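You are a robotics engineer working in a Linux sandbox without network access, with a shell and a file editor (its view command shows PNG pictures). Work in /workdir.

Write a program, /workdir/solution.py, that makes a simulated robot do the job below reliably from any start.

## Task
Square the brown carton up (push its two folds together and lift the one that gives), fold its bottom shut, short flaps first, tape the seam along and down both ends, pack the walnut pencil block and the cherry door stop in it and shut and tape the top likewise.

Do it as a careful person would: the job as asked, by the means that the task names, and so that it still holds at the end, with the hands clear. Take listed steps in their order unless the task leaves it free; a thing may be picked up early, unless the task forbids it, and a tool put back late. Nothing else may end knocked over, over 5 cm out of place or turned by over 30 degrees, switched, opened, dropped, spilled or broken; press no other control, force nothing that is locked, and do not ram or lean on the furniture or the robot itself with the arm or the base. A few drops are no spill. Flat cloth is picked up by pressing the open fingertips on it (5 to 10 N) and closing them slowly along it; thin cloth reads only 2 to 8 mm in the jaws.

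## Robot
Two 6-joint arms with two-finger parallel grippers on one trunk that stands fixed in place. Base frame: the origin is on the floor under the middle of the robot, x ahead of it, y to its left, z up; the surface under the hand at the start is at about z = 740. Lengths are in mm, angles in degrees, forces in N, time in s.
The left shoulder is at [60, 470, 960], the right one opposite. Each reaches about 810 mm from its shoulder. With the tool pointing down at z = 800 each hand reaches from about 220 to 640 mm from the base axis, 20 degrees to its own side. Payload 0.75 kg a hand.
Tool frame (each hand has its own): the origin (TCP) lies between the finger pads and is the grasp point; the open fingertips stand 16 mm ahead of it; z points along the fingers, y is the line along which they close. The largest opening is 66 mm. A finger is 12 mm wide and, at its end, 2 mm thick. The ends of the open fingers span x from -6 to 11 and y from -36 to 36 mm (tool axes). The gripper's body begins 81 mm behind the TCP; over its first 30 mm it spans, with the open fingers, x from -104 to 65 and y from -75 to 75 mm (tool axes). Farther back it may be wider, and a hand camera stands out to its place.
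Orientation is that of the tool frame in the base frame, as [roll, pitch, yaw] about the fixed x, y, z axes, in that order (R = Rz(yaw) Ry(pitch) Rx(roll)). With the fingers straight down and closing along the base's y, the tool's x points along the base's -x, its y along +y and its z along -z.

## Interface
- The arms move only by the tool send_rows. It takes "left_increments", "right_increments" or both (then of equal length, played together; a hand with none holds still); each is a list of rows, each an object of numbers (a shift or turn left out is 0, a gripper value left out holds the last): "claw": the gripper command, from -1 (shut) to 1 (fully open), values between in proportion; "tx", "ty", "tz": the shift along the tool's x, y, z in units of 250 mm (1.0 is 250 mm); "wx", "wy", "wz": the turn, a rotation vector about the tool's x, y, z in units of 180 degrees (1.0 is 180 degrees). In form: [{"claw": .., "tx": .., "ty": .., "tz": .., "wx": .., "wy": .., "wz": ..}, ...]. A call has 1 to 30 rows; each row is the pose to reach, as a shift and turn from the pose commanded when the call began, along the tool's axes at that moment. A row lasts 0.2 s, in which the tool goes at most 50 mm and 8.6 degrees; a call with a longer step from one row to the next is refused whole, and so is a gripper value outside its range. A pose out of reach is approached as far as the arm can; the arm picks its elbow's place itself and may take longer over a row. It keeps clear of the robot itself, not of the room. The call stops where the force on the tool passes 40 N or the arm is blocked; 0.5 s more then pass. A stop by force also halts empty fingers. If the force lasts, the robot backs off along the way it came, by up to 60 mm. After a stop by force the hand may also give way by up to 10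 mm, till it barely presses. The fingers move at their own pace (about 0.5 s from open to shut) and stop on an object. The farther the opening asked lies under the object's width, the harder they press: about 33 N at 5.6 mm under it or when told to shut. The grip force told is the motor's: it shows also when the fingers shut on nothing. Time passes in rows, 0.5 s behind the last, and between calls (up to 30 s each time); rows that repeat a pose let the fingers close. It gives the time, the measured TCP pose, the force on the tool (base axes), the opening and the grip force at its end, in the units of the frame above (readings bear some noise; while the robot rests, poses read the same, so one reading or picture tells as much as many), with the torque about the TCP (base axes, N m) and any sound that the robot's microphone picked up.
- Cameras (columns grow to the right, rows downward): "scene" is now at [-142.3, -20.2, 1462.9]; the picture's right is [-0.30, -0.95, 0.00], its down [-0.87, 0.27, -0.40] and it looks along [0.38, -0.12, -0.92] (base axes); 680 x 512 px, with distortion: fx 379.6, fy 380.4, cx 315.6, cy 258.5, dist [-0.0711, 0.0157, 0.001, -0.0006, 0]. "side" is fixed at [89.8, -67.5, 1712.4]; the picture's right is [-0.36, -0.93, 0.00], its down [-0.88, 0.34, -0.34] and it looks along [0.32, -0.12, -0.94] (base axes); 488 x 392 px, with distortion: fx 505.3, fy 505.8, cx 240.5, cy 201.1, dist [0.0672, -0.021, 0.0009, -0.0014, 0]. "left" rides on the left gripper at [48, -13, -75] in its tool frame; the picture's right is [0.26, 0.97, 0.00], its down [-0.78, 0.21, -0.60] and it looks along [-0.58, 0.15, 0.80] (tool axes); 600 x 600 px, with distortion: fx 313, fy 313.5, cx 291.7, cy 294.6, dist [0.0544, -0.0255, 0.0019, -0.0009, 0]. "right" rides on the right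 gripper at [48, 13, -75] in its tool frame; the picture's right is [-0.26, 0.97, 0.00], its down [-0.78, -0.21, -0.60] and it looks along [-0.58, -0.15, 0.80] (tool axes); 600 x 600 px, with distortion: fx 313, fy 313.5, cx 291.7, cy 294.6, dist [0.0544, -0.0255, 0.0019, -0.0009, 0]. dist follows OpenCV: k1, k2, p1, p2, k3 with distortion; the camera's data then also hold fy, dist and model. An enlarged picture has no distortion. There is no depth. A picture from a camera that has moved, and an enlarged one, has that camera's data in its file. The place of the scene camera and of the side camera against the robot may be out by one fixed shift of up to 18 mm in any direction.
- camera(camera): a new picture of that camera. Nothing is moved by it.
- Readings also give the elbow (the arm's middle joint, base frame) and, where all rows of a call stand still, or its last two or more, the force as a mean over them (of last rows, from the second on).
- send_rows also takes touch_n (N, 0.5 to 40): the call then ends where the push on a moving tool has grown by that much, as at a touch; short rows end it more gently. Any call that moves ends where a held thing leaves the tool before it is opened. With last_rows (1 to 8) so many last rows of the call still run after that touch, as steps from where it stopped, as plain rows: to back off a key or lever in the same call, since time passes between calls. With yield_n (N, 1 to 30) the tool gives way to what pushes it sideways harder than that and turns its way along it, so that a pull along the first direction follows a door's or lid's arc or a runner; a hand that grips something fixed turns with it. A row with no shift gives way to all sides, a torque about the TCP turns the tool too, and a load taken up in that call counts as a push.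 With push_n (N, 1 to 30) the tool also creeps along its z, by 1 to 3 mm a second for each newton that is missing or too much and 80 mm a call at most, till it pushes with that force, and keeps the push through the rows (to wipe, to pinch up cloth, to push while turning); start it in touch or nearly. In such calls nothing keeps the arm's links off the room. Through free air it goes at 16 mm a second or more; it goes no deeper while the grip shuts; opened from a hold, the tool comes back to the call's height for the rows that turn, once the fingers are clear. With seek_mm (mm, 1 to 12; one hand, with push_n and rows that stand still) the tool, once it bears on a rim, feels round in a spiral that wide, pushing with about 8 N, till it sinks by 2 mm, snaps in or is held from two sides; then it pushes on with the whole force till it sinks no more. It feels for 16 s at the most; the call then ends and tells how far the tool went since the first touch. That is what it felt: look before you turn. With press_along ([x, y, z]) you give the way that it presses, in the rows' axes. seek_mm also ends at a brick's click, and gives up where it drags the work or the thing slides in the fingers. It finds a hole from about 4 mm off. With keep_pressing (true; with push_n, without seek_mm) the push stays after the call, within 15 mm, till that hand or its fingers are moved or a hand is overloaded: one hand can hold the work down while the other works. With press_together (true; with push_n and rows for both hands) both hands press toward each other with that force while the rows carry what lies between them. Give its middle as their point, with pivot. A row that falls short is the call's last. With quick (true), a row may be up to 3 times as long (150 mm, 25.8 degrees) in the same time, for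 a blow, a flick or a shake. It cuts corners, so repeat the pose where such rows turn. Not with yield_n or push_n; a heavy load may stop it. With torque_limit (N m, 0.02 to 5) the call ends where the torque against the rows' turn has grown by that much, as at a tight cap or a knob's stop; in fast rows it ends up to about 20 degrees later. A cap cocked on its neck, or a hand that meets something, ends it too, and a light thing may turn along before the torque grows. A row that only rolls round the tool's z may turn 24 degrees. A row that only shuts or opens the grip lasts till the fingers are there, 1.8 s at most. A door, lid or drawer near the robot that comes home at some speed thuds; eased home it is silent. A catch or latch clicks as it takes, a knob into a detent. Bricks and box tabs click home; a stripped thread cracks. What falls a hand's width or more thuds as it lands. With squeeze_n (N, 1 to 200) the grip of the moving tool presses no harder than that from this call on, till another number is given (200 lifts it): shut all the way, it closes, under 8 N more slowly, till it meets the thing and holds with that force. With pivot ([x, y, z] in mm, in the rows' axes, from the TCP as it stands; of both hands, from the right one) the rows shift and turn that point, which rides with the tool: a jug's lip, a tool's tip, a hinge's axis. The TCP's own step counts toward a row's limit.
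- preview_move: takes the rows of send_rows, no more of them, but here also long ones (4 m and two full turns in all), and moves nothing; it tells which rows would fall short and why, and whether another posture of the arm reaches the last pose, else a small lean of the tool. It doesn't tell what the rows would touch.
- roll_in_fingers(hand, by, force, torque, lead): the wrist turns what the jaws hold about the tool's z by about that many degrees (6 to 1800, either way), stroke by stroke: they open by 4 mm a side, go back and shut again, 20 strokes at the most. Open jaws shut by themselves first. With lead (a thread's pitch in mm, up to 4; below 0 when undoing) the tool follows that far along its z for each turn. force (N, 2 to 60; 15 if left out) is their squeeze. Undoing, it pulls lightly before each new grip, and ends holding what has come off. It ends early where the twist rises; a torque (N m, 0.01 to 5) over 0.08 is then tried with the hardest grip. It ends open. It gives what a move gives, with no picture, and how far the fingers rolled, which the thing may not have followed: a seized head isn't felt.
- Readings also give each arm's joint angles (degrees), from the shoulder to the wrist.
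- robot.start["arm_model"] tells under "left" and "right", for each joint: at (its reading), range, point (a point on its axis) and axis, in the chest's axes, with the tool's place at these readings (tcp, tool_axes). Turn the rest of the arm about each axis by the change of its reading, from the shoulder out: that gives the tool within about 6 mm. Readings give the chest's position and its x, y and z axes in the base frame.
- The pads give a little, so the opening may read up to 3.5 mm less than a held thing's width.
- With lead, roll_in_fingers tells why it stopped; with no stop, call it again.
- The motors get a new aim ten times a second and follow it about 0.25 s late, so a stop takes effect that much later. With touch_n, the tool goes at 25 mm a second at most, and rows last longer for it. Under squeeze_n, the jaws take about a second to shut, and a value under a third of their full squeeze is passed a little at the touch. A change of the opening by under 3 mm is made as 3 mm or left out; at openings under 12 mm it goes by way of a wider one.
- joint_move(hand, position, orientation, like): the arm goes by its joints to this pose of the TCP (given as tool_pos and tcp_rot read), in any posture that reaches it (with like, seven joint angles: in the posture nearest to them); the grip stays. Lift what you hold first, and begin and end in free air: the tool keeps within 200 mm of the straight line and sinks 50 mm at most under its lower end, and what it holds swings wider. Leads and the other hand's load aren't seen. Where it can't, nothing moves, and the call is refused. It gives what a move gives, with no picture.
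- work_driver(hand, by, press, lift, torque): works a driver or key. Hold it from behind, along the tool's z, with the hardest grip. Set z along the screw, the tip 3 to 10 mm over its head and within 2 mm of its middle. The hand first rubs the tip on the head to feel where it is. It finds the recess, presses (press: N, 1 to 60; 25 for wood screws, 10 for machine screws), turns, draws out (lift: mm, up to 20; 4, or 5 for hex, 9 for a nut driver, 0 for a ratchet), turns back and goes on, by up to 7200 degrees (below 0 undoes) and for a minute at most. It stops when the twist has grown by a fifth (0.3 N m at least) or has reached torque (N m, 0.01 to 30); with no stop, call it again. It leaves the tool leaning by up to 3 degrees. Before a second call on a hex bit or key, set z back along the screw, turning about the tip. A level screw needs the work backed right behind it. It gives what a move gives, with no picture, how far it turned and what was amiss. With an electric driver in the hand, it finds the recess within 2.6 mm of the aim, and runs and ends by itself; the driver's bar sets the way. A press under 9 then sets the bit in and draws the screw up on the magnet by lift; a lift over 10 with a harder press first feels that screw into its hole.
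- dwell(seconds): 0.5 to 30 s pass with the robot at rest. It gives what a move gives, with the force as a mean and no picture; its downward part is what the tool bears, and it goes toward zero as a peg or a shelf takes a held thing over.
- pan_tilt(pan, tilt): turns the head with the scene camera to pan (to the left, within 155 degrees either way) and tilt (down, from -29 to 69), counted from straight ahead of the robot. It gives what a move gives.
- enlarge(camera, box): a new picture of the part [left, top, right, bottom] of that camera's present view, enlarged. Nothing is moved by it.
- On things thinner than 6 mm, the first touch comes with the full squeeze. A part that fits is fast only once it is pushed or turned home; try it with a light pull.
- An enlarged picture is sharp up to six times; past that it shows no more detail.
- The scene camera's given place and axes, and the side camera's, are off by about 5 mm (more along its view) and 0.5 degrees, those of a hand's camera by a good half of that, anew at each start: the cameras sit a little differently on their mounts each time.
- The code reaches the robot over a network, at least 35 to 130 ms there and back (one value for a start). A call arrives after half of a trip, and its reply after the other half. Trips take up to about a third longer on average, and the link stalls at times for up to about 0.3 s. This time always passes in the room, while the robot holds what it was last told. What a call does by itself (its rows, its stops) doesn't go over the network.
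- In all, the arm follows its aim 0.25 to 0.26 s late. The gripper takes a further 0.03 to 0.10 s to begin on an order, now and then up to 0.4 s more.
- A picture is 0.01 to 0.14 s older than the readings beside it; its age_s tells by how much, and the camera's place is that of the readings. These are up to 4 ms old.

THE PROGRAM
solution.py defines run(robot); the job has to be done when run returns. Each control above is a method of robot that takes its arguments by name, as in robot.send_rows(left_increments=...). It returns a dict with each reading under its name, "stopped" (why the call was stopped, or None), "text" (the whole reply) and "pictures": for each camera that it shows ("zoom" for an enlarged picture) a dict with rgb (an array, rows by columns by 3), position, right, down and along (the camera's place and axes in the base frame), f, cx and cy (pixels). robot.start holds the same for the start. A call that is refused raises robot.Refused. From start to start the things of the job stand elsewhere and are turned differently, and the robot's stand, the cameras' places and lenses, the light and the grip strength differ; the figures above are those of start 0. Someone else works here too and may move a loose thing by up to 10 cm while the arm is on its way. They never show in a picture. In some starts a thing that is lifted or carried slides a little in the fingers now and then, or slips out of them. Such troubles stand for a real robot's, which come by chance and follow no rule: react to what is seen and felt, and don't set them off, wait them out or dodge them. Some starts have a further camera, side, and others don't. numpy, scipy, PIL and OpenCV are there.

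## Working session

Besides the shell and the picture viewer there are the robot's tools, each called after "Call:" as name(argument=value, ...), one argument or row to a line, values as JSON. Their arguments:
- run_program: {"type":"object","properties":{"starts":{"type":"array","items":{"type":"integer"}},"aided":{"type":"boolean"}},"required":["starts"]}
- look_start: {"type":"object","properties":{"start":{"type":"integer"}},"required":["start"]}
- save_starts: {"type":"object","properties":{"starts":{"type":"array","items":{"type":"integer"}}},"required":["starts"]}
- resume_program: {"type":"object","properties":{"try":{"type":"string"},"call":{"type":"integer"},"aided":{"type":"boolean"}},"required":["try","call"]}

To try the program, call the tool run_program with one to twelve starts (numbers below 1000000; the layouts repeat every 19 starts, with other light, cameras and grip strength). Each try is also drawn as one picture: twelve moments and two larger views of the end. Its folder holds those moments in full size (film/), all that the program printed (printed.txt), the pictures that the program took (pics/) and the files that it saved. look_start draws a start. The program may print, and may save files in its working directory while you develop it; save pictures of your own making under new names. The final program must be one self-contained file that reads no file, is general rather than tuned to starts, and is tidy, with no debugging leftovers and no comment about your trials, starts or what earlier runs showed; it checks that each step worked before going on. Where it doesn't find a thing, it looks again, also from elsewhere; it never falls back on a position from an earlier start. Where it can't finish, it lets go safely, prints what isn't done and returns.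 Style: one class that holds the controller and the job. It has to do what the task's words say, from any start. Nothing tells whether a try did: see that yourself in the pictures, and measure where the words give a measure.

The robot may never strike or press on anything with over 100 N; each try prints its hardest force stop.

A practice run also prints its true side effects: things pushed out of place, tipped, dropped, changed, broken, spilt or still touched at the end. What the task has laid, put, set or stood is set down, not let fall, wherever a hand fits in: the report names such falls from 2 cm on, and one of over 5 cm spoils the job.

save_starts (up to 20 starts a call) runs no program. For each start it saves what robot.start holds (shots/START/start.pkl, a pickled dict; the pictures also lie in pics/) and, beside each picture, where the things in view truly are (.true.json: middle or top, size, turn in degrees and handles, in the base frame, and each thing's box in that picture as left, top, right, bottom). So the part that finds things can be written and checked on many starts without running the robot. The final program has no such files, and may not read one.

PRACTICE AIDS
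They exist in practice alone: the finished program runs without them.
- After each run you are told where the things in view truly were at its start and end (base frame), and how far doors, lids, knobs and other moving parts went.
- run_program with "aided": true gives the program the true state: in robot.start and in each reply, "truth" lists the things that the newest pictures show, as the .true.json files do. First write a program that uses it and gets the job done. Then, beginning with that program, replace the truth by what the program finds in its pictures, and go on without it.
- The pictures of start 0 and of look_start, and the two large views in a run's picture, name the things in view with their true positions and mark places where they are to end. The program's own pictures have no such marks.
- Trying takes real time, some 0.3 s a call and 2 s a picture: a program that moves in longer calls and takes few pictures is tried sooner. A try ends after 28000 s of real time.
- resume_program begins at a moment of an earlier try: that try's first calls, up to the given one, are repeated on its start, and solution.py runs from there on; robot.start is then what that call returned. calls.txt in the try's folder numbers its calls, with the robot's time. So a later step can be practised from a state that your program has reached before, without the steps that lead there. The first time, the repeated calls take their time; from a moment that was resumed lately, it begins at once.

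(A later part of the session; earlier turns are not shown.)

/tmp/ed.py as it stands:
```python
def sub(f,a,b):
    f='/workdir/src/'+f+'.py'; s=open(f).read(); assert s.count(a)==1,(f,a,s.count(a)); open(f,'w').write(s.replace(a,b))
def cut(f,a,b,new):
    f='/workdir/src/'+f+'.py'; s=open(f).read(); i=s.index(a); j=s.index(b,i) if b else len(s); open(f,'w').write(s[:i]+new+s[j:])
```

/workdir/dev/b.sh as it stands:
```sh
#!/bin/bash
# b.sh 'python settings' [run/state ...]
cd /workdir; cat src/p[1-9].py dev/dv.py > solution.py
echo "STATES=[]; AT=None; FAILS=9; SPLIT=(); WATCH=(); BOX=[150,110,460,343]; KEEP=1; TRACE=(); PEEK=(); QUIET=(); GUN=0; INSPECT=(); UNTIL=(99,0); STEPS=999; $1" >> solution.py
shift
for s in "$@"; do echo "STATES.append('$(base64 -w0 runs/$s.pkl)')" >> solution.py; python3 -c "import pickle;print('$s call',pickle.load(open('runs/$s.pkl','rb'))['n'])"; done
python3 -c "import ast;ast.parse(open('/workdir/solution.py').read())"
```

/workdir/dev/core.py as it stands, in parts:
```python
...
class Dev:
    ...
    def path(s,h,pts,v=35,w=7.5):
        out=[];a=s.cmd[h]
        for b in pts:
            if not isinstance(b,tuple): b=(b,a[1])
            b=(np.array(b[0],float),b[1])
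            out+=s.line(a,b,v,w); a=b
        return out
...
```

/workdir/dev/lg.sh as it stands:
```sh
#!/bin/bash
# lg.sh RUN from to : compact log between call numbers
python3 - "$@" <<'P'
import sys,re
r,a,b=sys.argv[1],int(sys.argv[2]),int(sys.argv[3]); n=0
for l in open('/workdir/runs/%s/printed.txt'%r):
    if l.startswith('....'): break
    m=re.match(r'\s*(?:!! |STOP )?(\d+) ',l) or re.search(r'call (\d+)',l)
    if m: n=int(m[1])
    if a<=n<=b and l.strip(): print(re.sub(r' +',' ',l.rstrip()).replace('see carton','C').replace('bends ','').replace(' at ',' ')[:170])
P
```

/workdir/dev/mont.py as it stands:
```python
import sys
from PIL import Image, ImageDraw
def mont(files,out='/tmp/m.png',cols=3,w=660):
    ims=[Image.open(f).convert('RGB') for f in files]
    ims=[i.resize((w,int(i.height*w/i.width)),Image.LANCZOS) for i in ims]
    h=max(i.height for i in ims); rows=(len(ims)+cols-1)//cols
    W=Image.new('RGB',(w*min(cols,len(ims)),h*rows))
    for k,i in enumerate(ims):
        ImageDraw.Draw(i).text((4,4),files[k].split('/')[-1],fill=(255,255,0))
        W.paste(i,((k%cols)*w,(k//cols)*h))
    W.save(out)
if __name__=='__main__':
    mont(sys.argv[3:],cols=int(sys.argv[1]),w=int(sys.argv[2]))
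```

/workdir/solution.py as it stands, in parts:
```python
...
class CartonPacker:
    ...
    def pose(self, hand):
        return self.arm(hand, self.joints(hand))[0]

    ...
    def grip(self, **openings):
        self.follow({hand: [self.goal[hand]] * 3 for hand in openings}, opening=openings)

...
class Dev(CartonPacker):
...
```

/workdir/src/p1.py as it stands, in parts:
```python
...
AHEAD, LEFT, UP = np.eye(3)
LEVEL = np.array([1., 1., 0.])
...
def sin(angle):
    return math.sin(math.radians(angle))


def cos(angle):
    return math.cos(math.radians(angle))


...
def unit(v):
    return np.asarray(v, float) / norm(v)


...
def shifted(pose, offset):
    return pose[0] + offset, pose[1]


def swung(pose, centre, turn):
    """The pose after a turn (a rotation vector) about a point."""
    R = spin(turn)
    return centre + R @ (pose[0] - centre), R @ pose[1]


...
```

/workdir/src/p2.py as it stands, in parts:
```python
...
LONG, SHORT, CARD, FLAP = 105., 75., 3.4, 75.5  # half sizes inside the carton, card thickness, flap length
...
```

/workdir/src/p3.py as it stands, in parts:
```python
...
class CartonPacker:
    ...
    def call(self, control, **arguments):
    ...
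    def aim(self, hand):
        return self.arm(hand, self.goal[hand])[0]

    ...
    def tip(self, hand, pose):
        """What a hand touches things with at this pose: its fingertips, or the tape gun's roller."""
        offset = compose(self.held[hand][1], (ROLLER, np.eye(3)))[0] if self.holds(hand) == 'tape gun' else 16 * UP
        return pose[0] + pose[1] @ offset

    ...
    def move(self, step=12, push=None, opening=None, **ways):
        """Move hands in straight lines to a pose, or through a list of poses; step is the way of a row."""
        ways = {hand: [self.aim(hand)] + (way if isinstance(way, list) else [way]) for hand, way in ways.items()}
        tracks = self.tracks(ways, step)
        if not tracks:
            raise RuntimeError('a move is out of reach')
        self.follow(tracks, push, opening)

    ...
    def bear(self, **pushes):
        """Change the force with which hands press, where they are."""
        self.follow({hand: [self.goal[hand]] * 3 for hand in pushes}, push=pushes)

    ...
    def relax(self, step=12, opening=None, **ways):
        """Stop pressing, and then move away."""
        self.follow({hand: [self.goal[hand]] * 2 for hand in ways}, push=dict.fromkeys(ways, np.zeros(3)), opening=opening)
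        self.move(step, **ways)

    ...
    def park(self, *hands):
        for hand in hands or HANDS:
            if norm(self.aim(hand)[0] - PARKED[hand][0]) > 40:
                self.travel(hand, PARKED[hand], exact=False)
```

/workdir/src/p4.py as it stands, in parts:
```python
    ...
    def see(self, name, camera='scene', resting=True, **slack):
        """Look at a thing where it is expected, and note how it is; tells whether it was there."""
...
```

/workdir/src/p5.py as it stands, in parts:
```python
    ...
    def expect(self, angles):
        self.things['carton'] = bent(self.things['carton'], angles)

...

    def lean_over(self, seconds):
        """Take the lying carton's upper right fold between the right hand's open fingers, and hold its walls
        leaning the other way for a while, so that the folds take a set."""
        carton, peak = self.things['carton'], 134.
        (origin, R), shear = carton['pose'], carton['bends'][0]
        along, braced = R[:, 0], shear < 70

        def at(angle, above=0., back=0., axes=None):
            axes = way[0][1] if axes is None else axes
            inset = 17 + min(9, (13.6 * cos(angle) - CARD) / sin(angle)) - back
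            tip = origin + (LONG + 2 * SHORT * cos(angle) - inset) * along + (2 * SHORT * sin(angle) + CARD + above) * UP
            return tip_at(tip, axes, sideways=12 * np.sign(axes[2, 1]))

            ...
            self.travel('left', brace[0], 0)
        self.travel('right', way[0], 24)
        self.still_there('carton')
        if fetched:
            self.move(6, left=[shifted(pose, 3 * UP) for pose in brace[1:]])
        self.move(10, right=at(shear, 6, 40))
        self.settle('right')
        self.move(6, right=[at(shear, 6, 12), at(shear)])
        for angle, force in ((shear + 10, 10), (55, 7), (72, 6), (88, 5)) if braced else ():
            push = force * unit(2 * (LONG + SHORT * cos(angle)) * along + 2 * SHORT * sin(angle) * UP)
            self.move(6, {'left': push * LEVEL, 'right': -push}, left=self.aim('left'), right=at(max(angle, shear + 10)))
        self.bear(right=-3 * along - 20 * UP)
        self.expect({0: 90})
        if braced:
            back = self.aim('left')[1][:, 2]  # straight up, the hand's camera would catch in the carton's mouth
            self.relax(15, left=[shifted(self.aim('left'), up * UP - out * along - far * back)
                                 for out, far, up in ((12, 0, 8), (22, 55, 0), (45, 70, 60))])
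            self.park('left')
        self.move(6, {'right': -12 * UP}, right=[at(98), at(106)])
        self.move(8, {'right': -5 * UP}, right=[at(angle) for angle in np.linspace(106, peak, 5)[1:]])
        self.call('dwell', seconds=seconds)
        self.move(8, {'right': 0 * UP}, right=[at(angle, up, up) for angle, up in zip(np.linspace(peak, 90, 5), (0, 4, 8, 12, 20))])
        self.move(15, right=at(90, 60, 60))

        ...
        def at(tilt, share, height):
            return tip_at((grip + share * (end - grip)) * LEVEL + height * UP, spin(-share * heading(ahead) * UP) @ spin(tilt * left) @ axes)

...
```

```bash
cd /workdir; rm -rf /tmp/src_bak_102; cp -r src /tmp/src_bak_102; cat > /tmp/e.py <<'E'
import sys; sys.path.insert(0,'/tmp')
from ed import *
cut('p5',"        for angle, force in ((shear + 10, 10), (55, 7), (72, 6), (88, 5)) if braced else ():","        self.move(6, {'right': -12 * UP}",
'''        for angle, force, duck in ((shear + 10, 10, 0), (55, 7, 4.5), (72, 6, 4.5), (95, 5, 0)) if braced else ():
            push, left = force * unit(2 * (LONG + SHORT * cos(angle)) * along + 2 * SHORT * sin(angle) * UP), self.aim('left')
            self.move(6, {'left': push * LEVEL, 'right': -push}, right=at(max(angle, shear + 10)),
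                      left=swung(left, self.tip('left', left), duck * unit(np.cross(left[1][:, 2], UP))))
        self.expect({0: 92})
        if braced:
            self.unbrace(along)
        else:
            self.bear(right=-3 * along - 20 * UP)
''')
sub('p5',"    def lean_over(self, seconds):",'''    def unbrace(self, along):
        """Take the left hand from the lying carton's foot, once the right one's pressure alone keeps it from sliding."""
        brace = self.aim('left')
        for force in (20, 23, 26, 26):
            self.call('dwell', seconds=2 * force - 37)
            self.bear(right=-3 * along - force * UP)
            self.see('carton', folds=5.)
            before = self.things['carton']
            self.relax(4, left=shifted(brace, 3 * UP - 16 * along))
            self.see('carton', folds=5.)
            if (before['pose'][0] - self.things['carton']['pose'][0]) @ along < 6:
                break
            self.bear(right=-3 * along)
            self.move(4, {'left': 6 * along}, left=brace)
            self.things['carton'] = before
        else:
            raise RuntimeError('the carton slides away')
        # Straight up, the hand's camera would catch in the carton's mouth
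        self.move(15, left=[shifted(brace, up * UP - out * along - far * brace[1][:, 2]) for out, far, up in ((24, 55, 8), (45, 70, 60))])
        self.park('left')

    def lean_over(self, seconds):''')
E
python3 /tmp/e.py; grep -n "def unbrace" -A75 src/p5.py | tail -30; dev/b.sh "TRACE=('square',); PEEK=('unbrace',); STEPS=1; FAILS=0" 101_start148/s_4_1
```

```text
193-        if fetched:
194-            self.move(6, left=[shifted(pose, 3 * UP) for pose in brace[1:]])
195-        self.move(10, right=at(shear, 6, 40))
196-        self.settle('right')
197-        self.move(6, right=[at(shear, 6, 12), at(shear)])
198-        for angle, force, duck in ((shear + 10, 10, 0), (55, 7, 4.5), (72, 6, 4.5), (95, 5, 0)) if braced else ():
199-            push, left = force * unit(2 * (LONG + SHORT * cos(angle)) * along + 2 * SHORT * sin(angle) * UP), self.aim('left')
200-            self.move(6, {'left': push * LEVEL, 'right': -push}, right=at(max(angle, shear + 10)),
201-                      left=swung(left, self.tip('left', left), duck * unit(np.cross(left[1][:, 2], UP))))
202-        self.expect({0: 92})
203-        if braced:
204-            self.unbrace(along)
205-        else:
206-            self.bear(right=-3 * along - 20 * UP)
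207-        self.move(6, {'right': -12 * UP}, right=[at(98), at(106)])
208-        self.move(8, {'right': -5 * UP}, right=[at(angle) for angle in np.linspace(106, peak, 5)[1:]])
209-        self.call('dwell', seconds=seconds)
210-        self.move(8, {'right': 0 * UP}, right=[at(angle, up, up) for angle, up in zip(np.linspace(peak, 90, 5), (0, 4, 8, 12, 20))])
211-        self.move(15, right=at(90, 60, 60))
212-
213-    def square(self):
214-        """Bend the opened carton's folds until it stays square."""
215-        for attempt in range(7):
216-            shear = self.find('carton', folds=12., shift=12.)['bends'][0]
217-            if shear > 89 - attempt:
218-                self.squared = True
219-                return self.park()
220-            if shear < 12:
221-                raise RuntimeError('the carton has fallen flat')
222-            self.lean_over(float(np.clip((90 - shear) / 2, 1, 4 + attempt)))
101_start148/s_4_1 call 179
```

Call:
resume_program(
  try="101_start148",
  call=179,
  aided=true,
)

```text
start 148: the program ran to its end; ended at 517 s after 50 calls; force stops 0; side effects: none; picture: runs/103_start148/film.png
truly, at the start (base frame, mm): brown carton middle [445.0, -130.0, 742.0], turned -90.0 degrees; walnut pencil block middle [553.0, 168.0, 759.0], turned -99.0 degrees; brown carton inside top [400.0, -130.0, 818.0], turned -90.0 degrees; cherry door stop middle [381.0, 168.0, 757.0], turned 78.0 degrees; brown carton left bottom flap middle [360.0, -100.0, 748.0], turned to 0.0 degrees (shut 90.0, open 0.0); brown carton front bottom flap middle [356.0, -130.0, 742.0], turned to 0.0 degrees (shut 90.0, open 0.0); brown carton back bottom flap middle [356.0, -280.0, 751.0], turned to 0.0 degrees (shut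 90.0, open 0.0); brown carton left wall middle [445.0, -100.0, 748.0], turned to 2.0 degrees (shut 90.0, open 0.0); brown carton back wall middle [445.0, -280.0, 751.0], turned to 178.0 degrees (shut 90.0, open 0.0); brown carton left top flap middle [530.0, -100.0, 748.0], turned to 0.0 degrees (shut 90.0, open 0.0); brown carton front top flap middle [534.0, -130.0, 742.0], turned to 0.0 degrees (shut 90.0, open 0.0); brown carton back top flap middle [534.0, -280.0, 751.0], turned to 0.0 degrees (shut 90.0, open 0.0); red tape gun middle [465.0, -480.0, 769.0], turned 0.0 degrees
truly, at the end (base frame, mm): brown carton middle [321.0, 494.0, 742.0], turned -81.0 degrees; walnut pencil block middle [553.0, 168.0, 759.0], turned -99.0 degrees; brown carton inside top [277.0, 488.0, 819.0], turned -81.0 degrees; cherry door stop middle [381.0, 163.0, 757.0], turned 79.0 degrees; brown carton left wall middle [314.0, 540.0, 791.0], turned to 37.5 degrees (shut 90.0, open 0.0); brown carton left top flap middle [398.0, 553.0, 791.0], turned to 0.3 degrees (shut 90.0, open 0.0); brown carton back wall middle [339.0, 377.0, 837.0], turned to 142.5 degrees (shut 90.0, open 0.0); brown carton left bottom flap middle [230.0, 527.0, 791.0], turned to 0.2 degrees (shut 90.0, open 0.0); brown carton back top flap middle [427.0, 391.0, 837.0], turned to -0.1 degrees (shut 90.0, open 0.0); brown carton back bottom flap middle [251.0, 363.0, 837.0], turned to 0.1 degrees (shut 90.0, open 0.0); brown carton front top flap middle [409.0, 508.0, 742.0], turned to 0.1 degrees (shut 90.0, open 0.0); brown carton front bottom flap middle [233.0, 481.0, 742.0], turned to -0.0 degrees (shut 90.0, open 0.0); brown carton right wall middle [346.0, 331.0, 788.0], turned to 37.5 degrees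 (shut 90.0, open 0.0); brown carton right top flap middle [430.0, 344.0, 788.0], turned to 0.8 degrees (shut 90.0, open 0.0); brown carton right bottom flap middle [262.0, 318.0, 788.0], turned to 0.9 degrees (shut 90.0, open 0.0)
truly, parts that move: brown carton left bottom flap turns from 90 (shut) to 0 (open) degrees: 0 at the start, 0 to 0.2 on the way, 0.2 at the end; brown carton front bottom flap turns from 90 (shut) to 0 (open) degrees: 0 at the start, 0 to 0.2 on the way, -0 at the end; brown carton back bottom flap turns from 90 (shut) to 0 (open) degrees: 0 at the start, 0 to 0.1 on the way, 0.1 at the end; brown carton left wall turns from 90 (shut) to 0 (open) degrees: 2 at the start, 2 to 94 on the way, 37.5 at the end; brown carton back wall turns from 90 (shut) to 0 (open) degrees: 178 at the start, 86 to 178 on the way, 142.5 at the end; brown carton left top flap turns from 90 (shut) to 0 (open) degrees: 0 at the start, 0 to 0.3 on the way, 0.3 at the end; brown carton front top flap turns from 90 (shut) to 0 (open) degrees: 0 at the start, 0 to 0.4 on the way, 0.1 at the end; brown carton back top flap turns from 90 (shut) to 0 (open) degrees: 0 at the start, -0.2 to 0 on the way, -0.1 at the end
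4,1,-2] w23.5 
    212 lean_over:43 R[398,-277,944] o[-1,-4,-4] F[0,0,-3] w23.5 
  213 see carton 0.09 FAIL at [367,-106,819] yaw -89 bends [92,0,0,0,0,0,1,1,0] true [44,0,0,0,0,0,0,0,0] err [55,-263,-155] [35,-379,34]
  214 search carton FAIL
  215 see carton 0.09 FAIL at [367,-100,819] yaw -89 bends [94,0,0,0,0,0,1,1,0] true [44,0,0,0,0,0,0,0,0] err [55,-257,-155] [35,-373,33]
  219 see carton 0.09 FAIL at [367,-105,819] yaw -89 bends [93,0,0,0,0,0,1,1,0] true [44,0,0,0,0,0,0,0,0] err [55,-263,-155] [35,-379,33]
  220 search carton FAIL
  221 see carton 0.09 FAIL at [367,-99,819] yaw -89 bends [94,0,0,0,0,0,1,1,0] true [44,0,0,0,0,0,0,0,0] err [55,-257,-155] [35,-373,33]
    223 heard: thud
  224 see carton 0.09 FAIL at [367,-106,819] yaw -89 bends [93,0,0,0,0,0,1,1,0] true [38,0,0,0,1,0,0,0,1] err [53,-540,28] [21,-544,31]
  225 search carton FAIL
  226 see carton 0.09 FAIL at [367,-97,819] yaw -89 bends [95,0,0,0,0,0,1,1,0] true [38,0,0,0,1,0,0,0,1] err [53,-530,27] [21,-534,31]
!! 229 4_1 the carton is not to be seen square:1321 find:1049 [38,0,0,0,1,0,0,0,1]



....................................................................................................................................................................................................................................................................................................................................................................................................................................................................................................................................................................................................................................................................................................................................................................................................................................................................................................................................................................................................................................................................................................................................................................................................................................................................................................................................................
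!! 229 4_1 the carton is not to be seen square:1321 find:1049 [38,0,0,0,1,0,0,0,1]
== end at (4, 0) call 229 t 517
```

```bash
cd /workdir; dev/lg.sh 103_start148 179 213; python3 dev/mont.py 3 530 $(ls runs/103_start148/p0*.jpg runs/103_start148/v019*.jpg runs/103_start148/v020*.jpg | awk -F/ '{print substr($3,2,4), $0}' | sort | cut -d' ' -f2)
```

```text
== 4_1 square call 179 t 401 cpu 1
 180 C 0.84 [403,-187,761] yaw -89 [13,0,0,-1,0,0,1,1,0] true [13,0,0,0,0,0,0,0,0] err [-4,-3,0] [-4,-3,0]
 186 C 0.83 [403,-187,761] yaw -89 [13,0,0,-1,0,0,1,1,0] true [13,0,0,0,0,0,0,0,0] err [-3,-3,0] [-3,-2,0]
 187 lean_over:27 R[398,-384,780] o[-2,3,1] F[-2,1,1] w24.1
 190 lean_over:29 R[399,-348,773] o[0,-1,0] F[1,-1,1] w24.1
 191 lean_over:32 R[396,-337,800] o[-4,1,2] F[0,-7,0] w24.8 L[406,-9,742] o[7,-5,8] F[-2,11,5] w0.0
 192 lean_over:32 R[400,-294,863] o[0,-3,1] F[-1,-5,-1] w26.5 L[405,-8,743] o[5,-4,8] F[1,6,6] w0.0
 193 lean_over:32 R[400,-258,881] o[0,-3,0] F[0,-3,-1] w25.5 L[405,-8,742] o[5,-4,8] F[1,3,4] w0.0
STOP 194 stopped in row 10 (right hand): the held thing left the tool; the commanded pose is now the measured one
 195 lean_over:32 R[403,-205,889] o[4,-3,0] F[0,-2,4] w24.1 L[407,-5,740] o[8,-1,6] F[4,2,7] w0.0
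 198 unbrace:5 R[403,-206,887] o[3,-4,-1] F[4,0,19] w26.2 [94,0,0,0,0,0,0,0,0]
 199 C 0.84 [405,-107,818] yaw -89 [94,0,0,0,0,0,1,1,0] true [94,0,0,0,0,0,0,0,0] err [-3,-2,0] [-3,-2,-1]
 201 unbrace:8 L[407,-4,741] o[8,0,6] F[1,-2,4] w0.0 [94,0,0,0,0,0,0,0,0]
 203 unbrace:8 L[390,1,741] o[-9,-11,4] F[5,-11,-5] w0.0 [93,0,0,0,0,0,0,0,0]
 204 C 0.82 [396,-105,818] yaw -85 [93,0,0,0,0,0,1,1,0] true [93,0,0,0,0,0,0,0,0] err [-2,-3,-1] [-3,-2,-1]
 206 unbrace:18 L[421,87,843] o[-2,0,0] F[4,-2,-3] w0.0 [66,0,0,0,0,0,0,0,0]
 208 lean_over:39 R[394,-188,866] o[-6,-11,-17] F[-2,-1,2] w23.5
 209 lean_over:40 R[400,-131,838] o[0,-7,-9] F[-2,-2,2] w23.5
 211 lean_over:42 R[399,-237,905] o[0,-4,-4] F[4,1,-2] w23.5
 212 lean_over:43 R[398,-277,944] o[-1,-4,-4] F[0,0,-3] w23.5
 213 C 0.09 FAIL [367,-106,819] yaw -89 [92,0,0,0,0,0,1,1,0] true [44,0,0,0,0,0,0,0,0] err [55,-263,-155] [35,-379,34]
```

View /tmp/m.png

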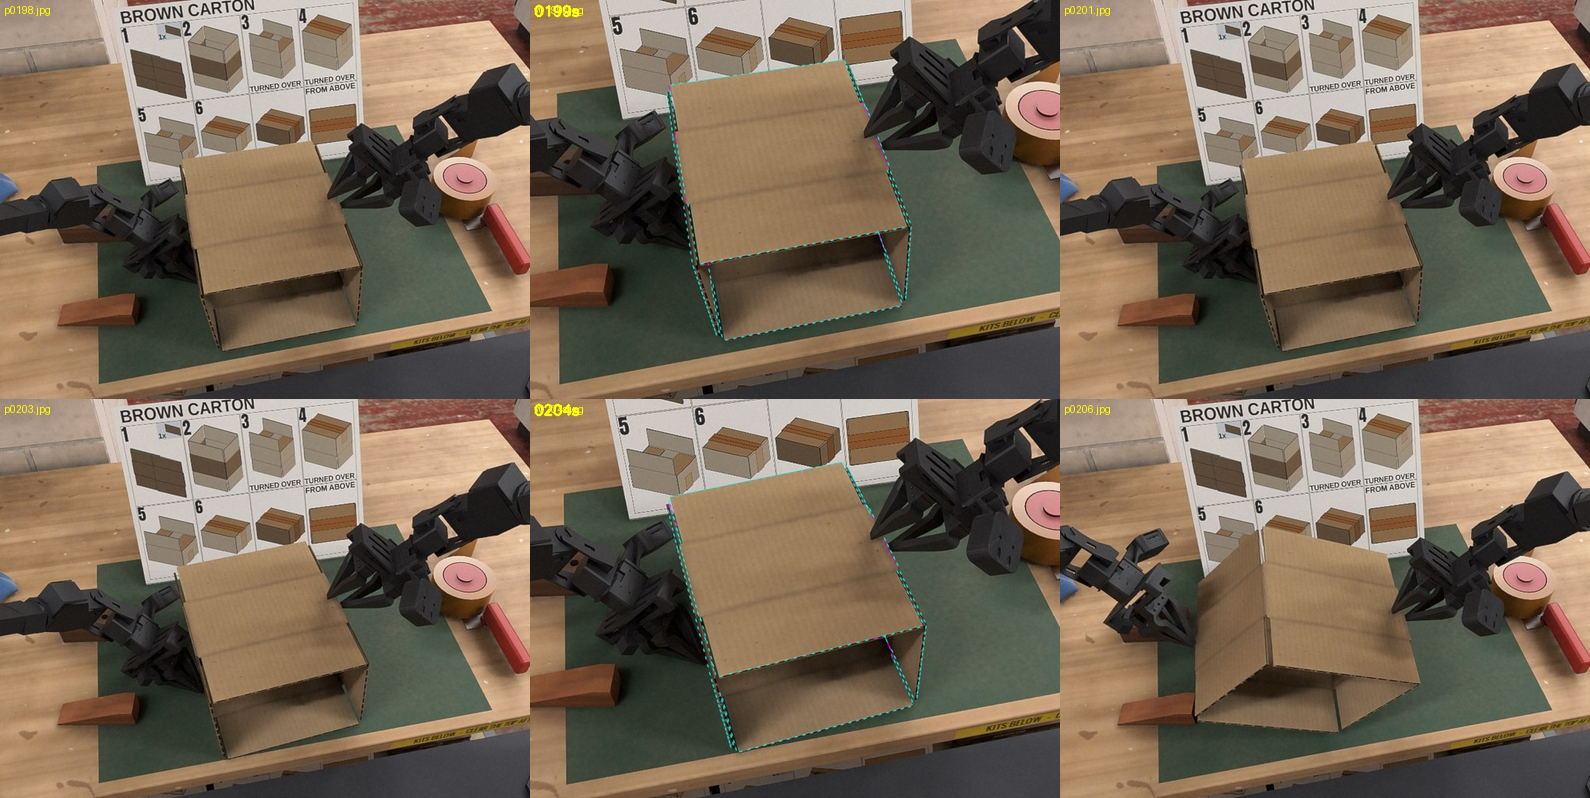

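```bash
cd /workdir; grep -A14 "== 4_0 " runs/097_start134/printed.txt | cut -c1-150 | head -16; dev/b.sh "TRACE=('pop_open',); PEEK=('pop_open',); STEPS=1; FAILS=0; BOX=[170,200,330,320]" 101_start148/s_4_0
```

```text
== 4_0 pop_open call 126 t 302 cpu 21
  127 see carton 0.77 at [400,-279,747] yaw -89 bends [3,0,1,-1,0,1,0,0,0] true [?,?,0,?,0,?,0,?,0] err [2,1,2] [2,2,1]
  136 see carton 0.81 at [401,-280,746] yaw -89 bends [3,0,1,-1,0,1,0,0,0] true [2,0,0,0,0,0,0,0,0] err [0,0,1] [3,1,0]
  149 see carton 0.83 at [406,-283,761] yaw -90 bends [14,0,1,-1,0,1,0,0,0] true [14,0,0,0,0,0,0,0,0] err [3,-1,-3] [4,-1,-1]
== 4_1 square call 156 t 356 cpu 22
  157 see carton 0.86 at [404,-278,772] yaw -88 bends [23,0,1,-1,0,1,0,0,0] true [23,0,0,0,0,0,0,0,0] err [2,0,0] [4,0,-1]
  161 see carton 0.86 at [404,-278,771] yaw -88 bends [22,0,0,-1,0,1,0,0,0] true [22,0,0,0,0,0,0,0,0] err [1,0,-1] [3,1,0]
STOP 171 stopped in row 4 (right hand): the held thing left the tool; the commanded pose is now the measured one
    173 heard: thud
  180 see carton 0.13 FAIL at [400,-205,818] yaw -87 bends [94,0,0,-1,0,1,0,0,0] true [31,0,0,1,0,1,0,0,0] err [-12,-25,9] [21,-32,48]
  181 search carton 0.67 at [428,-182,763] yaw -96 bends [10,0,1,-1,0,1,0,0,0] true [31,0,0,1,0,1,0,0,0] err [31,-4,-44] [33,-6,-9]
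  182 see carton 0.35 FAIL at [414,-175,773] yaw -96 bends [23,0,1,-1,0,1,0,0,0] true [31,0,0,1,0,1,0,0,0] err [17,3,-35] [18,0,1]
  186 see carton 0.35 FAIL at [416,-176,770] yaw -96 bends [21,0,1,-1,0,1,0,0,0] true [?,?,0,1,0,?,0,?,0] err [21,0,-20] [21,-1,-1]
  187 search carton 0.66 at [427,-181,764] yaw -97 bends [12,0,1,0,0,1,0,0,0] true [?,?,0,1,0,?,0,?,0] err [31,-8,-38] [31,-5,-7]
  188 see carton 0.35 FAIL at [416,-176,771] yaw -96 bends [21,0,1,0,0,1,0,0,0] true [?,?,0,1,0,?,0,?,0] err [20,0,-20] [20,-1,-1]
--
101_start148/s_4_0 call 140
```

Call:
resume_program(
  try="101_start148",
  call=140,
  aided=true,
)

```text
start 148: the program ran to its end; ended at 402 s after 70 calls; force stops 0; side effects: order left is still touched; picture: runs/104_start148/film.png
truly, at the start (base frame, mm): brown carton middle [445.0, -130.0, 742.0], turned -90.0 degrees; walnut pencil block middle [553.0, 168.0, 759.0], turned -99.0 degrees; brown carton inside top [400.0, -130.0, 818.0], turned -90.0 degrees; cherry door stop middle [381.0, 168.0, 757.0], turned 78.0 degrees; brown carton left bottom flap middle [360.0, -100.0, 748.0], turned to 0.0 degrees (shut 90.0, open 0.0); brown carton front bottom flap middle [356.0, -130.0, 742.0], turned to 0.0 degrees (shut 90.0, open 0.0); brown carton back bottom flap middle [356.0, -280.0, 751.0], turned to 0.0 degrees (shut 90.0, open 0.0); brown carton left wall middle [445.0, -100.0, 748.0], turned to 2.0 degrees (shut 90.0, open 0.0); brown carton back wall middle [445.0, -280.0, 751.0], turned to 178.0 degrees (shut 90.0, open 0.0); brown carton left top flap middle [530.0, -100.0, 748.0], turned to 0.0 degrees (shut 90.0, open 0.0); brown carton front top flap middle [534.0, -130.0, 742.0], turned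 to 0.0 degrees (shut 90.0, open 0.0); brown carton back top flap middle [534.0, -280.0, 751.0], turned to 0.0 degrees (shut 90.0, open 0.0); red tape gun middle [465.0, -480.0, 769.0], turned 0.0 degrees
truly, at the end (base frame, mm): brown carton middle [407.0, -111.0, 742.0], turned -91.0 degrees; walnut pencil block middle [553.0, 168.0, 759.0], turned -99.0 degrees; brown carton inside top [362.0, -110.0, 818.0], turned -91.0 degrees; cherry door stop middle [381.0, 168.0, 757.0], turned 78.0 degrees; brown carton left wall middle [407.0, -78.0, 764.0], turned to 14.1 degrees (shut 90.0, open 0.0); brown carton left top flap middle [492.0, -79.0, 764.0], turned to 0.0 degrees (shut 90.0, open 0.0); brown carton left bottom flap middle [322.0, -77.0, 764.0], turned to 0.0 degrees (shut 90.0, open 0.0); brown carton front top flap middle [496.0, -112.0, 742.0], turned to 0.0 degrees (shut 90.0, open 0.0); brown carton front bottom flap middle [318.0, -110.0, 742.0], turned to 0.0 degrees (shut 90.0, open 0.0); brown carton right wall middle [405.0, -289.0, 760.0], turned to 14.1 degrees (shut 90.0, open 0.0); red tape gun middle [465.0, -480.0, 769.0], turned 0.0 degrees; brown carton back wall middle [405.0, -256.0, 782.0], turned to 165.9 degrees (shut 90.0, open 0.0); brown carton right top flap middle [490.0, -290.0, 760.0], turned to 0.0 degrees (shut 90.0, open 0.0); brown carton right bottom flap middle [320.0, -288.0, 760.0], turned to 0.0 degrees (shut 90.0, open 0.0); brown carton back top flap middle [494.0, -257.0, 782.0], turned to 0.0 degrees (shut 90.0, open 0.0); brown carton back bottom flap middle [316.0, -255.0, 782.0], turned to 0.0 degrees (shut 90.0, open 0.0)
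truly, parts that move: brown carton left bottom flap turns from 90 (shut) to 0 (open) degrees: 0 at the start, 0 to 0 on the way, 0 at the end; brown carton front bottom flap turns from 90 (shut) to 0 (open) degrees: 0 at the start, 0 to 0 on the way, 0 at the end; brown carton back bottom flap turns from 90 (shut) to 0 (open) degrees: 0 at the start, 0 to 0 on the way, 0 at the end; brown carton left wall turns from 90 (shut) to 0 (open) degrees: 2 at the start, 2 to 65.1 on the way, 14.1 at the end; brown carton back wall turns from 90 (shut) to 0 (open) degrees: 178 at the start, 114.9 to 178 on the way, 165.9 at the end; brown carton left top flap turns from 90 (shut) to 0 (open) degrees: 0 at the start, 0 to 0 on the way, 0 at the end; brown carton front top flap turns from 90 (shut) to 0 (open) degrees: 0 at the start, 0 to 0 on the way, 0 at the end; brown carton back top flap turns from 90 (shut) to 0 (open) degrees: 0 at the start, 0 to 0 on the way, 0 at the end
0 [6,0,0,0,?,0,0,0,?]
    193 pop_open:27 L[412,-9,743] o[12,-5,9] F[-1,21,1] w0.0 R[408,-368,766] o[2,1,2] F[2,-20,-2] w0.0 [9,0,0,0,?,0,0,0,?]
    195 pop_open:27 L[413,-10,744] o[13,-6,10] F[2,22,0] w0.0 R[408,-369,776] o[2,1,3] F[1,-24,0] w0.0 [13,0,0,0,?,0,0,0,?]
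  196 see carton 0.81 at [406,-188,760] yaw -91 bends [13,0,0,0,1,0,0,0,0] true [13,0,0,0,0,0,0,0,?] err [-3,-3,-1] [-2,-3,-1]
    198 pop_open:40 L[411,-9,742] o[11,-5,9] F[2,11,4] w0.0 R[410,-355,813] o[4,1,5] F[0,-12,1] w0.0 [28,0,0,0,0,0,0,0,?]
    200 pop_open:40 L[411,-8,742] o[12,-4,8] F[2,6,6] w0.0 R[409,-336,841] o[3,2,4] F[0,-5,-1] w0.0 [40,0,0,0,?,0,0,0,?]
    202 pop_open:40 L[410,-7,741] o[10,-3,7] F[3,2,7] w0.0 R[407,-311,864] o[2,0,2] F[1,-3,-2] w0.0 [53,0,0,0,?,0,0,0,?]
    204 pop_open:40 L[410,-7,742] o[10,-3,8] F[3,1,6] w0.0 R[407,-284,882] o[2,-3,1] F[0,-2,-2] w0.0 [65,0,0,0,?,0,0,0,?]
    206 pop_open:41 L[410,-7,742] o[10,-3,8] F[5,-2,7] w0.0 [65,0,0,0,?,0,0,0,?]
    208 pop_open:42 R[409,-284,884] o[5,-3,3] F[3,0,-1] w0.0 [65,0,0,0,?,0,0,0,?]
    210 pop_open:42 R[407,-386,869] o[0,-2,-2] F[0,0,-1] w0.0 [14,0,0,0,?,0,0,0,?]
== 4_1 square call 210 t 402 cpu 3



....................................................................................................................................................................................................................................................................................................................................................................................................................................................................................................................................................................................................................................................................................................................................................................................................................................................................................................................................................................................................................................................................................................................................................................................................................................................................................................................................................

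== end at (4, 1) call 210 t 402
```

```bash
cd /workdir; dev/lg.sh 104_start148 140 196; python3 dev/mont.py 4 400 $(ls runs/104_start148/p0*.jpg | tail -12)
```

```text
== 4_0 pop_open call 140 t 338 cpu 1
 141 C 0.81 [400,-186,746] yaw -89 [2,0,0,-1,1,0,0,1,0] true [?,?,0,?,0,?,?,?,?] err [-3,-4,0] [-2,-3,0]
 148 C 0.81 [400,-186,746] yaw -89 [2,0,0,-1,1,0,1,1,0] true [2,0,0,0,0,0,0,0,?] err [-3,-4,0] [-3,-4,0]
 150 pop_open:12 L[400,6,742] o[1,-2,2] F[-2,2,2] w0.0 R[405,-380,745] o[-2,1,1] F[-6,-2,7] w0.0 [2,0,0,0,0,0,0,0,?]
 152 pop_open:13 L[401,7,738] o[2,-1,-2] F[-1,0,7] w0.0 R[405,-381,744] o[-1,1,0] F[-8,-2,18] w0.0 [2,0,0,0,?,0,0,0,?]
 154 pop_open:21 L[400,7,739] o[1,-1,-1] F[-1,1,0] w0.0 R[405,-381,745] o[-1,1,1] F[-6,-2,8] w0.0 [2,0,0,0,?,0,0,0,?]
 156 pop_open:21 L[401,5,748] o[1,-3,3] F[4,-2,-3] w0.0 R[405,-381,747] o[-1,1,-1] F[1,0,-2] w0.0 [2,0,0,0,?,0,0,0,?]
 158 pop_open:23 L[400,7,740] o[1,-1,2] F[-2,1,2] w0.0 R[406,-381,747] o[0,1,0] F[0,0,-1] w0.0 [2,0,0,0,?,0,0,0,?]
 160 pop_open:23 L[401,5,738] o[1,-1,1] F[-3,4,2] w0.0 R[408,-377,747] o[1,2,1] F[0,0,2] w0.0 [2,0,0,0,?,0,0,0,?]
 162 pop_open:23 L[400,2,739] o[0,-1,0] F[-4,3,1] w0.0 R[407,-376,745] o[1,1,1] F[-1,0,2] w0.0 [2,0,0,0,?,0,0,0,?]
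 164 pop_open:23 L[400,-4,740] o[0,0,0] F[-4,3,2] w0.0 R[407,-373,744] o[1,-3,0] F[-3,-2,3] w0.0 [2,0,0,0,?,0,0,0,?]
 166 pop_open:27 L[402,-6,742] o[2,-2,2] F[-4,14,1] w0.0 R[407,-368,745] o[1,1,1] F[-1,-10,2] w0.0 [2,0,0,0,?,0,0,0,?]
 168 pop_open:27 L[407,-7,743] o[7,-3,4] F[1,16,0] w0.0 R[406,-369,754] o[0,1,1] F[2,-16,-3] w0.0 [2,0,0,0,?,0,0,0,?]
 170 pop_open:27 L[408,-7,744] o[9,-3,4] F[-3,24,0] w0.0 R[407,-367,763] o[1,2,2] F[2,-20,-2] w0.0 [2,0,0,0,?,0,0,0,?]
 172 pop_open:27 L[411,-8,746] o[11,-4,7] F[-2,25,0] w0.0 R[406,-367,772] o[-1,3,1] F[2,-22,-2] w0.0 [2,0,0,0,?,0,0,0,?]
 173 C 0.53 [409,-186,752] yaw -89 [5,0,1,0,1,0,0,0,0] true [2,0,0,0,0,0,0,0,?] err [4,-2,-12] [0,-3,-4]
 175 pop_open:32 L[407,-6,743] o[7,-2,4] F[0,9,1] w0.0 R[406,-368,745] o[0,1,1] F[-2,-7,1] w0.0 [2,0,0,0,0,0,0,0,?]
 177 pop_open:21 L[404,-5,742] o[4,-1,2] F[-2,2,2] w0.0 R[406,-368,745] o[0,1,0] F[-4,0,6] w0.0 [2,0,0,0,?,0,0,0,?]
 179 pop_open:21 L[402,-5,746] o[3,-1,2] F[4,-3,-3] w0.0 R[406,-368,749] o[0,2,1] F[2,0,-2] w0.0 [2,0,0,0,?,0,0,0,?]
 181 pop_open:23 L[398,4,742] o[-2,-4,4] F[4,-5,-1] w0.0 R[408,-380,749] o[1,2,2] F[0,1,1] w0.0 [2,0,0,0,?,0,0,0,?]
 183 pop_open:23 L[400,3,742] o[1,-2,5] F[-5,4,5] w0.0 R[405,-377,745] o[-1,2,-1] F[-1,1,2] w0.0 [2,0,0,0,?,0,0,0,?]
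 185 pop_open:23 L[401,1,742] o[2,-3,6] F[-4,4,8] w0.0 R[407,-375,748] o[1,1,0] F[2,0,-3] w0.0 [2,0,0,0,?,0,0,0,?]
 187 pop_open:23 L[405,-5,742] o[6,-1,8] F[-4,5,7] w0.0 R[409,-368,749] o[3,1,2] F[1,0,0] w0.0 [2,0,0,0,?,0,0,0,?]
 189 pop_open:27 L[406,-7,742] o[6,-3,8] F[-4,17,7] w0.0 R[407,-369,749] o[1,0,2] F[-1,-12,0] w0.0 [2,0,0,0,?,0,0,0,?]
 191 pop_open:27 L[409,-8,742] o[10,-4,9] F[1,17,1] w0.0 R[408,-369,758] o[2,0,2] F[3,-18,-2] w0.0 [6,0,0,0,?,0,0,0,?]
 193 pop_open:27 L[412,-9,743] o[12,-5,9] F[-1,21,1] w0.0 R[408,-368,766] o[2,1,2] F[2,-20,-2] w0.0 [9,0,0,0,?,0,0,0,?]
 195 pop_open:27 L[413,-10,744] o[13,-6,10] F[2,22,0] w0.0 R[408,-369,776] o[2,1,3] F[1,-24,0] w0.0 [13,0,0,0,?,0,0,0,?]
 196 C 0.81 [406,-188,760] yaw -91 [13,0,0,0,1,0,0,0,0] true [13,0,0,0,0,0,0,0,?] err [-3,-3,-1] [-2,-3,-1]
```

View /tmp/m.png

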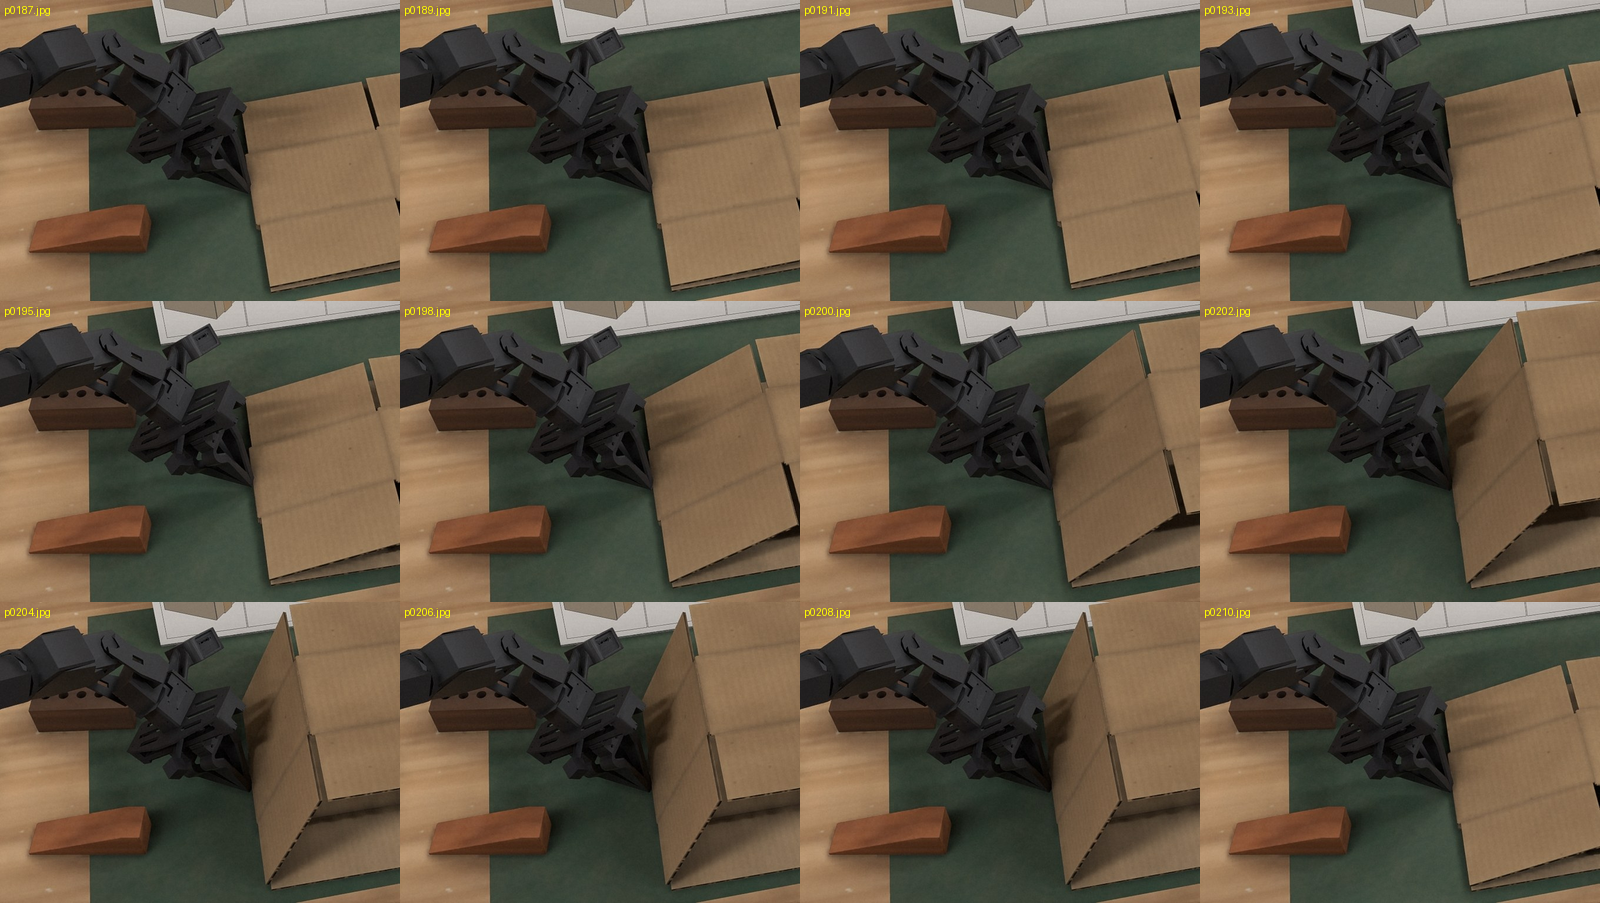

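```bash
cd /workdir; dev/b.sh "STEPS=1; FAILS=0; BOX=[170,200,330,320]; TRACE=('square',); PEEK=('square',); WATCH=('carton',)" 104_start148/s_4_1; cat >> solution.py <<'E'
def square(s):
    along=s.things['carton']['pose'][1][:,0]; a=s.pose('left'); z=a[1][:,2]
    s.move(4,left=shifted(a,-12*along))
    s.move(4,left=a)
    s.move(4,opening={'left':10.},left=shifted(a,3*UP))
    s.grip(left=10.)
    s.move(4,left=shifted(a,3*UP-12*along))
    s.move(4,left=shifted(a,10*UP-30*along))
    s.see('carton',folds=8.)
Dev.square=square
E
```

```text
104_start148/s_4_1 call 210
```

Call:
resume_program(
  try="104_start148",
  call=210,
  aided=true,
)

```text
start 148: the program ran to its end; ended at 410 s after 13 calls; force stops 0; side effects: none; picture: runs/105_start148/film.png
truly, at the start (base frame, mm): brown carton middle [445.0, -130.0, 742.0], turned -90.0 degrees; walnut pencil block middle [553.0, 168.0, 759.0], turned -99.0 degrees; brown carton inside top [400.0, -130.0, 818.0], turned -90.0 degrees; cherry door stop middle [381.0, 168.0, 757.0], turned 78.0 degrees; brown carton left bottom flap middle [360.0, -100.0, 748.0], turned to 0.0 degrees (shut 90.0, open 0.0); brown carton front bottom flap middle [356.0, -130.0, 742.0], turned to 0.0 degrees (shut 90.0, open 0.0); brown carton back bottom flap middle [356.0, -280.0, 751.0], turned to 0.0 degrees (shut 90.0, open 0.0); brown carton left wall middle [445.0, -100.0, 748.0], turned to 2.0 degrees (shut 90.0, open 0.0); brown carton back wall middle [445.0, -280.0, 751.0], turned to 178.0 degrees (shut 90.0, open 0.0); brown carton left top flap middle [530.0, -100.0, 748.0], turned to 0.0 degrees (shut 90.0, open 0.0); brown carton front top flap middle [534.0, -130.0, 742.0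], turned to 0.0 degrees (shut 90.0, open 0.0); brown carton back top flap middle [534.0, -280.0, 751.0], turned to 0.0 degrees (shut 90.0, open 0.0); red tape gun middle [465.0, -480.0, 769.0], turned 0.0 degrees
truly, at the end (base frame, mm): brown carton middle [408.0, -115.0, 742.0], turned -89.0 degrees; walnut pencil block middle [553.0, 168.0, 759.0], turned -99.0 degrees; brown carton inside top [363.0, -117.0, 818.0], turned -89.0 degrees; cherry door stop middle [381.0, 168.0, 757.0], turned 78.0 degrees; brown carton left wall middle [407.0, -83.0, 764.0], turned to 13.9 degrees (shut 90.0, open 0.0); brown carton left top flap middle [492.0, -81.0, 764.0], turned to 0.0 degrees (shut 90.0, open 0.0); brown carton left bottom flap middle [322.0, -85.0, 764.0], turned to 0.0 degrees (shut 90.0, open 0.0); brown carton right wall middle [412.0, -294.0, 760.0], turned to 13.9 degrees (shut 90.0, open 0.0); brown carton back wall middle [411.0, -261.0, 782.0], turned to 166.1 degrees (shut 90.0, open 0.0); red tape gun middle [465.0, -480.0, 769.0], turned 0.0 degrees; brown carton front top flap middle [496.0, -113.0, 742.0], turned to 0.0 degrees (shut 90.0, open 0.0); brown carton right bottom flap middle [327.0, -296.0, 760.0], turned to 0.0 degrees (shut 90.0, open 0.0); brown carton front bottom flap middle [319.0, -118.0, 742.0], turned to 0.0 degrees (shut 90.0, open 0.0); brown carton right top flap middle [497.0, -292.0, 760.0], turned to 0.0 degrees (shut 90.0, open 0.0); brown carton back bottom flap middle [323.0, -263.0, 782.0], turned to 0.0 degrees (shut 90.0, open 0.0); brown carton back top flap middle [500.0, -259.0, 782.0], turned to 0.0 degrees (shut 90.0, open 0.0)
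truly, parts that move: brown carton left bottom flap turns from 90 (shut) to 0 (open) degrees: 0 at the start, 0 to 0 on the way, 0 at the end; brown carton front bottom flap turns from 90 (shut) to 0 (open) degrees: 0 at the start, 0 to 0 on the way, 0 at the end; brown carton back bottom flap turns from 90 (shut) to 0 (open) degrees: 0 at the start, 0 to 0 on the way, 0 at the end; brown carton left wall turns from 90 (shut) to 0 (open) degrees: 2 at the start, 2 to 65.1 on the way, 13.9 at the end; brown carton back wall turns from 90 (shut) to 0 (open) degrees: 178 at the start, 114.9 to 178 on the way, 166.1 at the end; brown carton left top flap turns from 90 (shut) to 0 (open) degrees: 0 at the start, 0 to 0 on the way, 0 at the end; brown carton front top flap turns from 90 (shut) to 0 (open) degrees: 0 at the start, 0 to 0 on the way, 0 at the end; brown carton back top flap turns from 90 (shut) to 0 (open) degrees: 0 at the start, 0 to 0 on the way, 0 at the end
== 4_1 square call 210 t 402 cpu 1
    212 square:2 L[407,2,742] o[-1,-2,0] F[4,-4,-3] w0.0 [407,-102,742] y-90 t0
    214 square:3 L[409,-7,742] o[1,1,0] F[-4,4,3] w0.0 [409,-111,742] y-90 t0
    216 square:4 L[409,-9,747] o[1,-1,2] F[3,-3,-3] w9.9 [408,-115,742] y-89 t0
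    218 square:5 L[409,-9,747] o[1,-1,1] F[2,-2,-2] w9.9 [408,-115,742] y-89 t0
    220 square:6 L[409,3,746] o[0,-1,1] F[4,-4,-3] w9.9 [408,-115,742] y-89 t0
    222 square:7 L[409,20,753] o[0,-2,0] F[4,-4,-3] w9.9 [408,-115,742] y-89 t0
  223 see carton 0.83 at [406,-191,762] yaw -88 bends [14,0,0,0,0,0,0,1,0] true [14,0,0,0,0,0,0,0,0] err [-3,-3,0] [-3,-2,0]
== 5_0 stand_up call 223 t 410 cpu 1



....................................................................................................................................................................................................................................................................................................................................................................................................................................................................................................................................................................................................................................................................................................................................................................................................................................................................................................................................................................................................................................................................................................................................................................................................................................................................................................................................................

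== end at (5, 0) call 223 t 410
```

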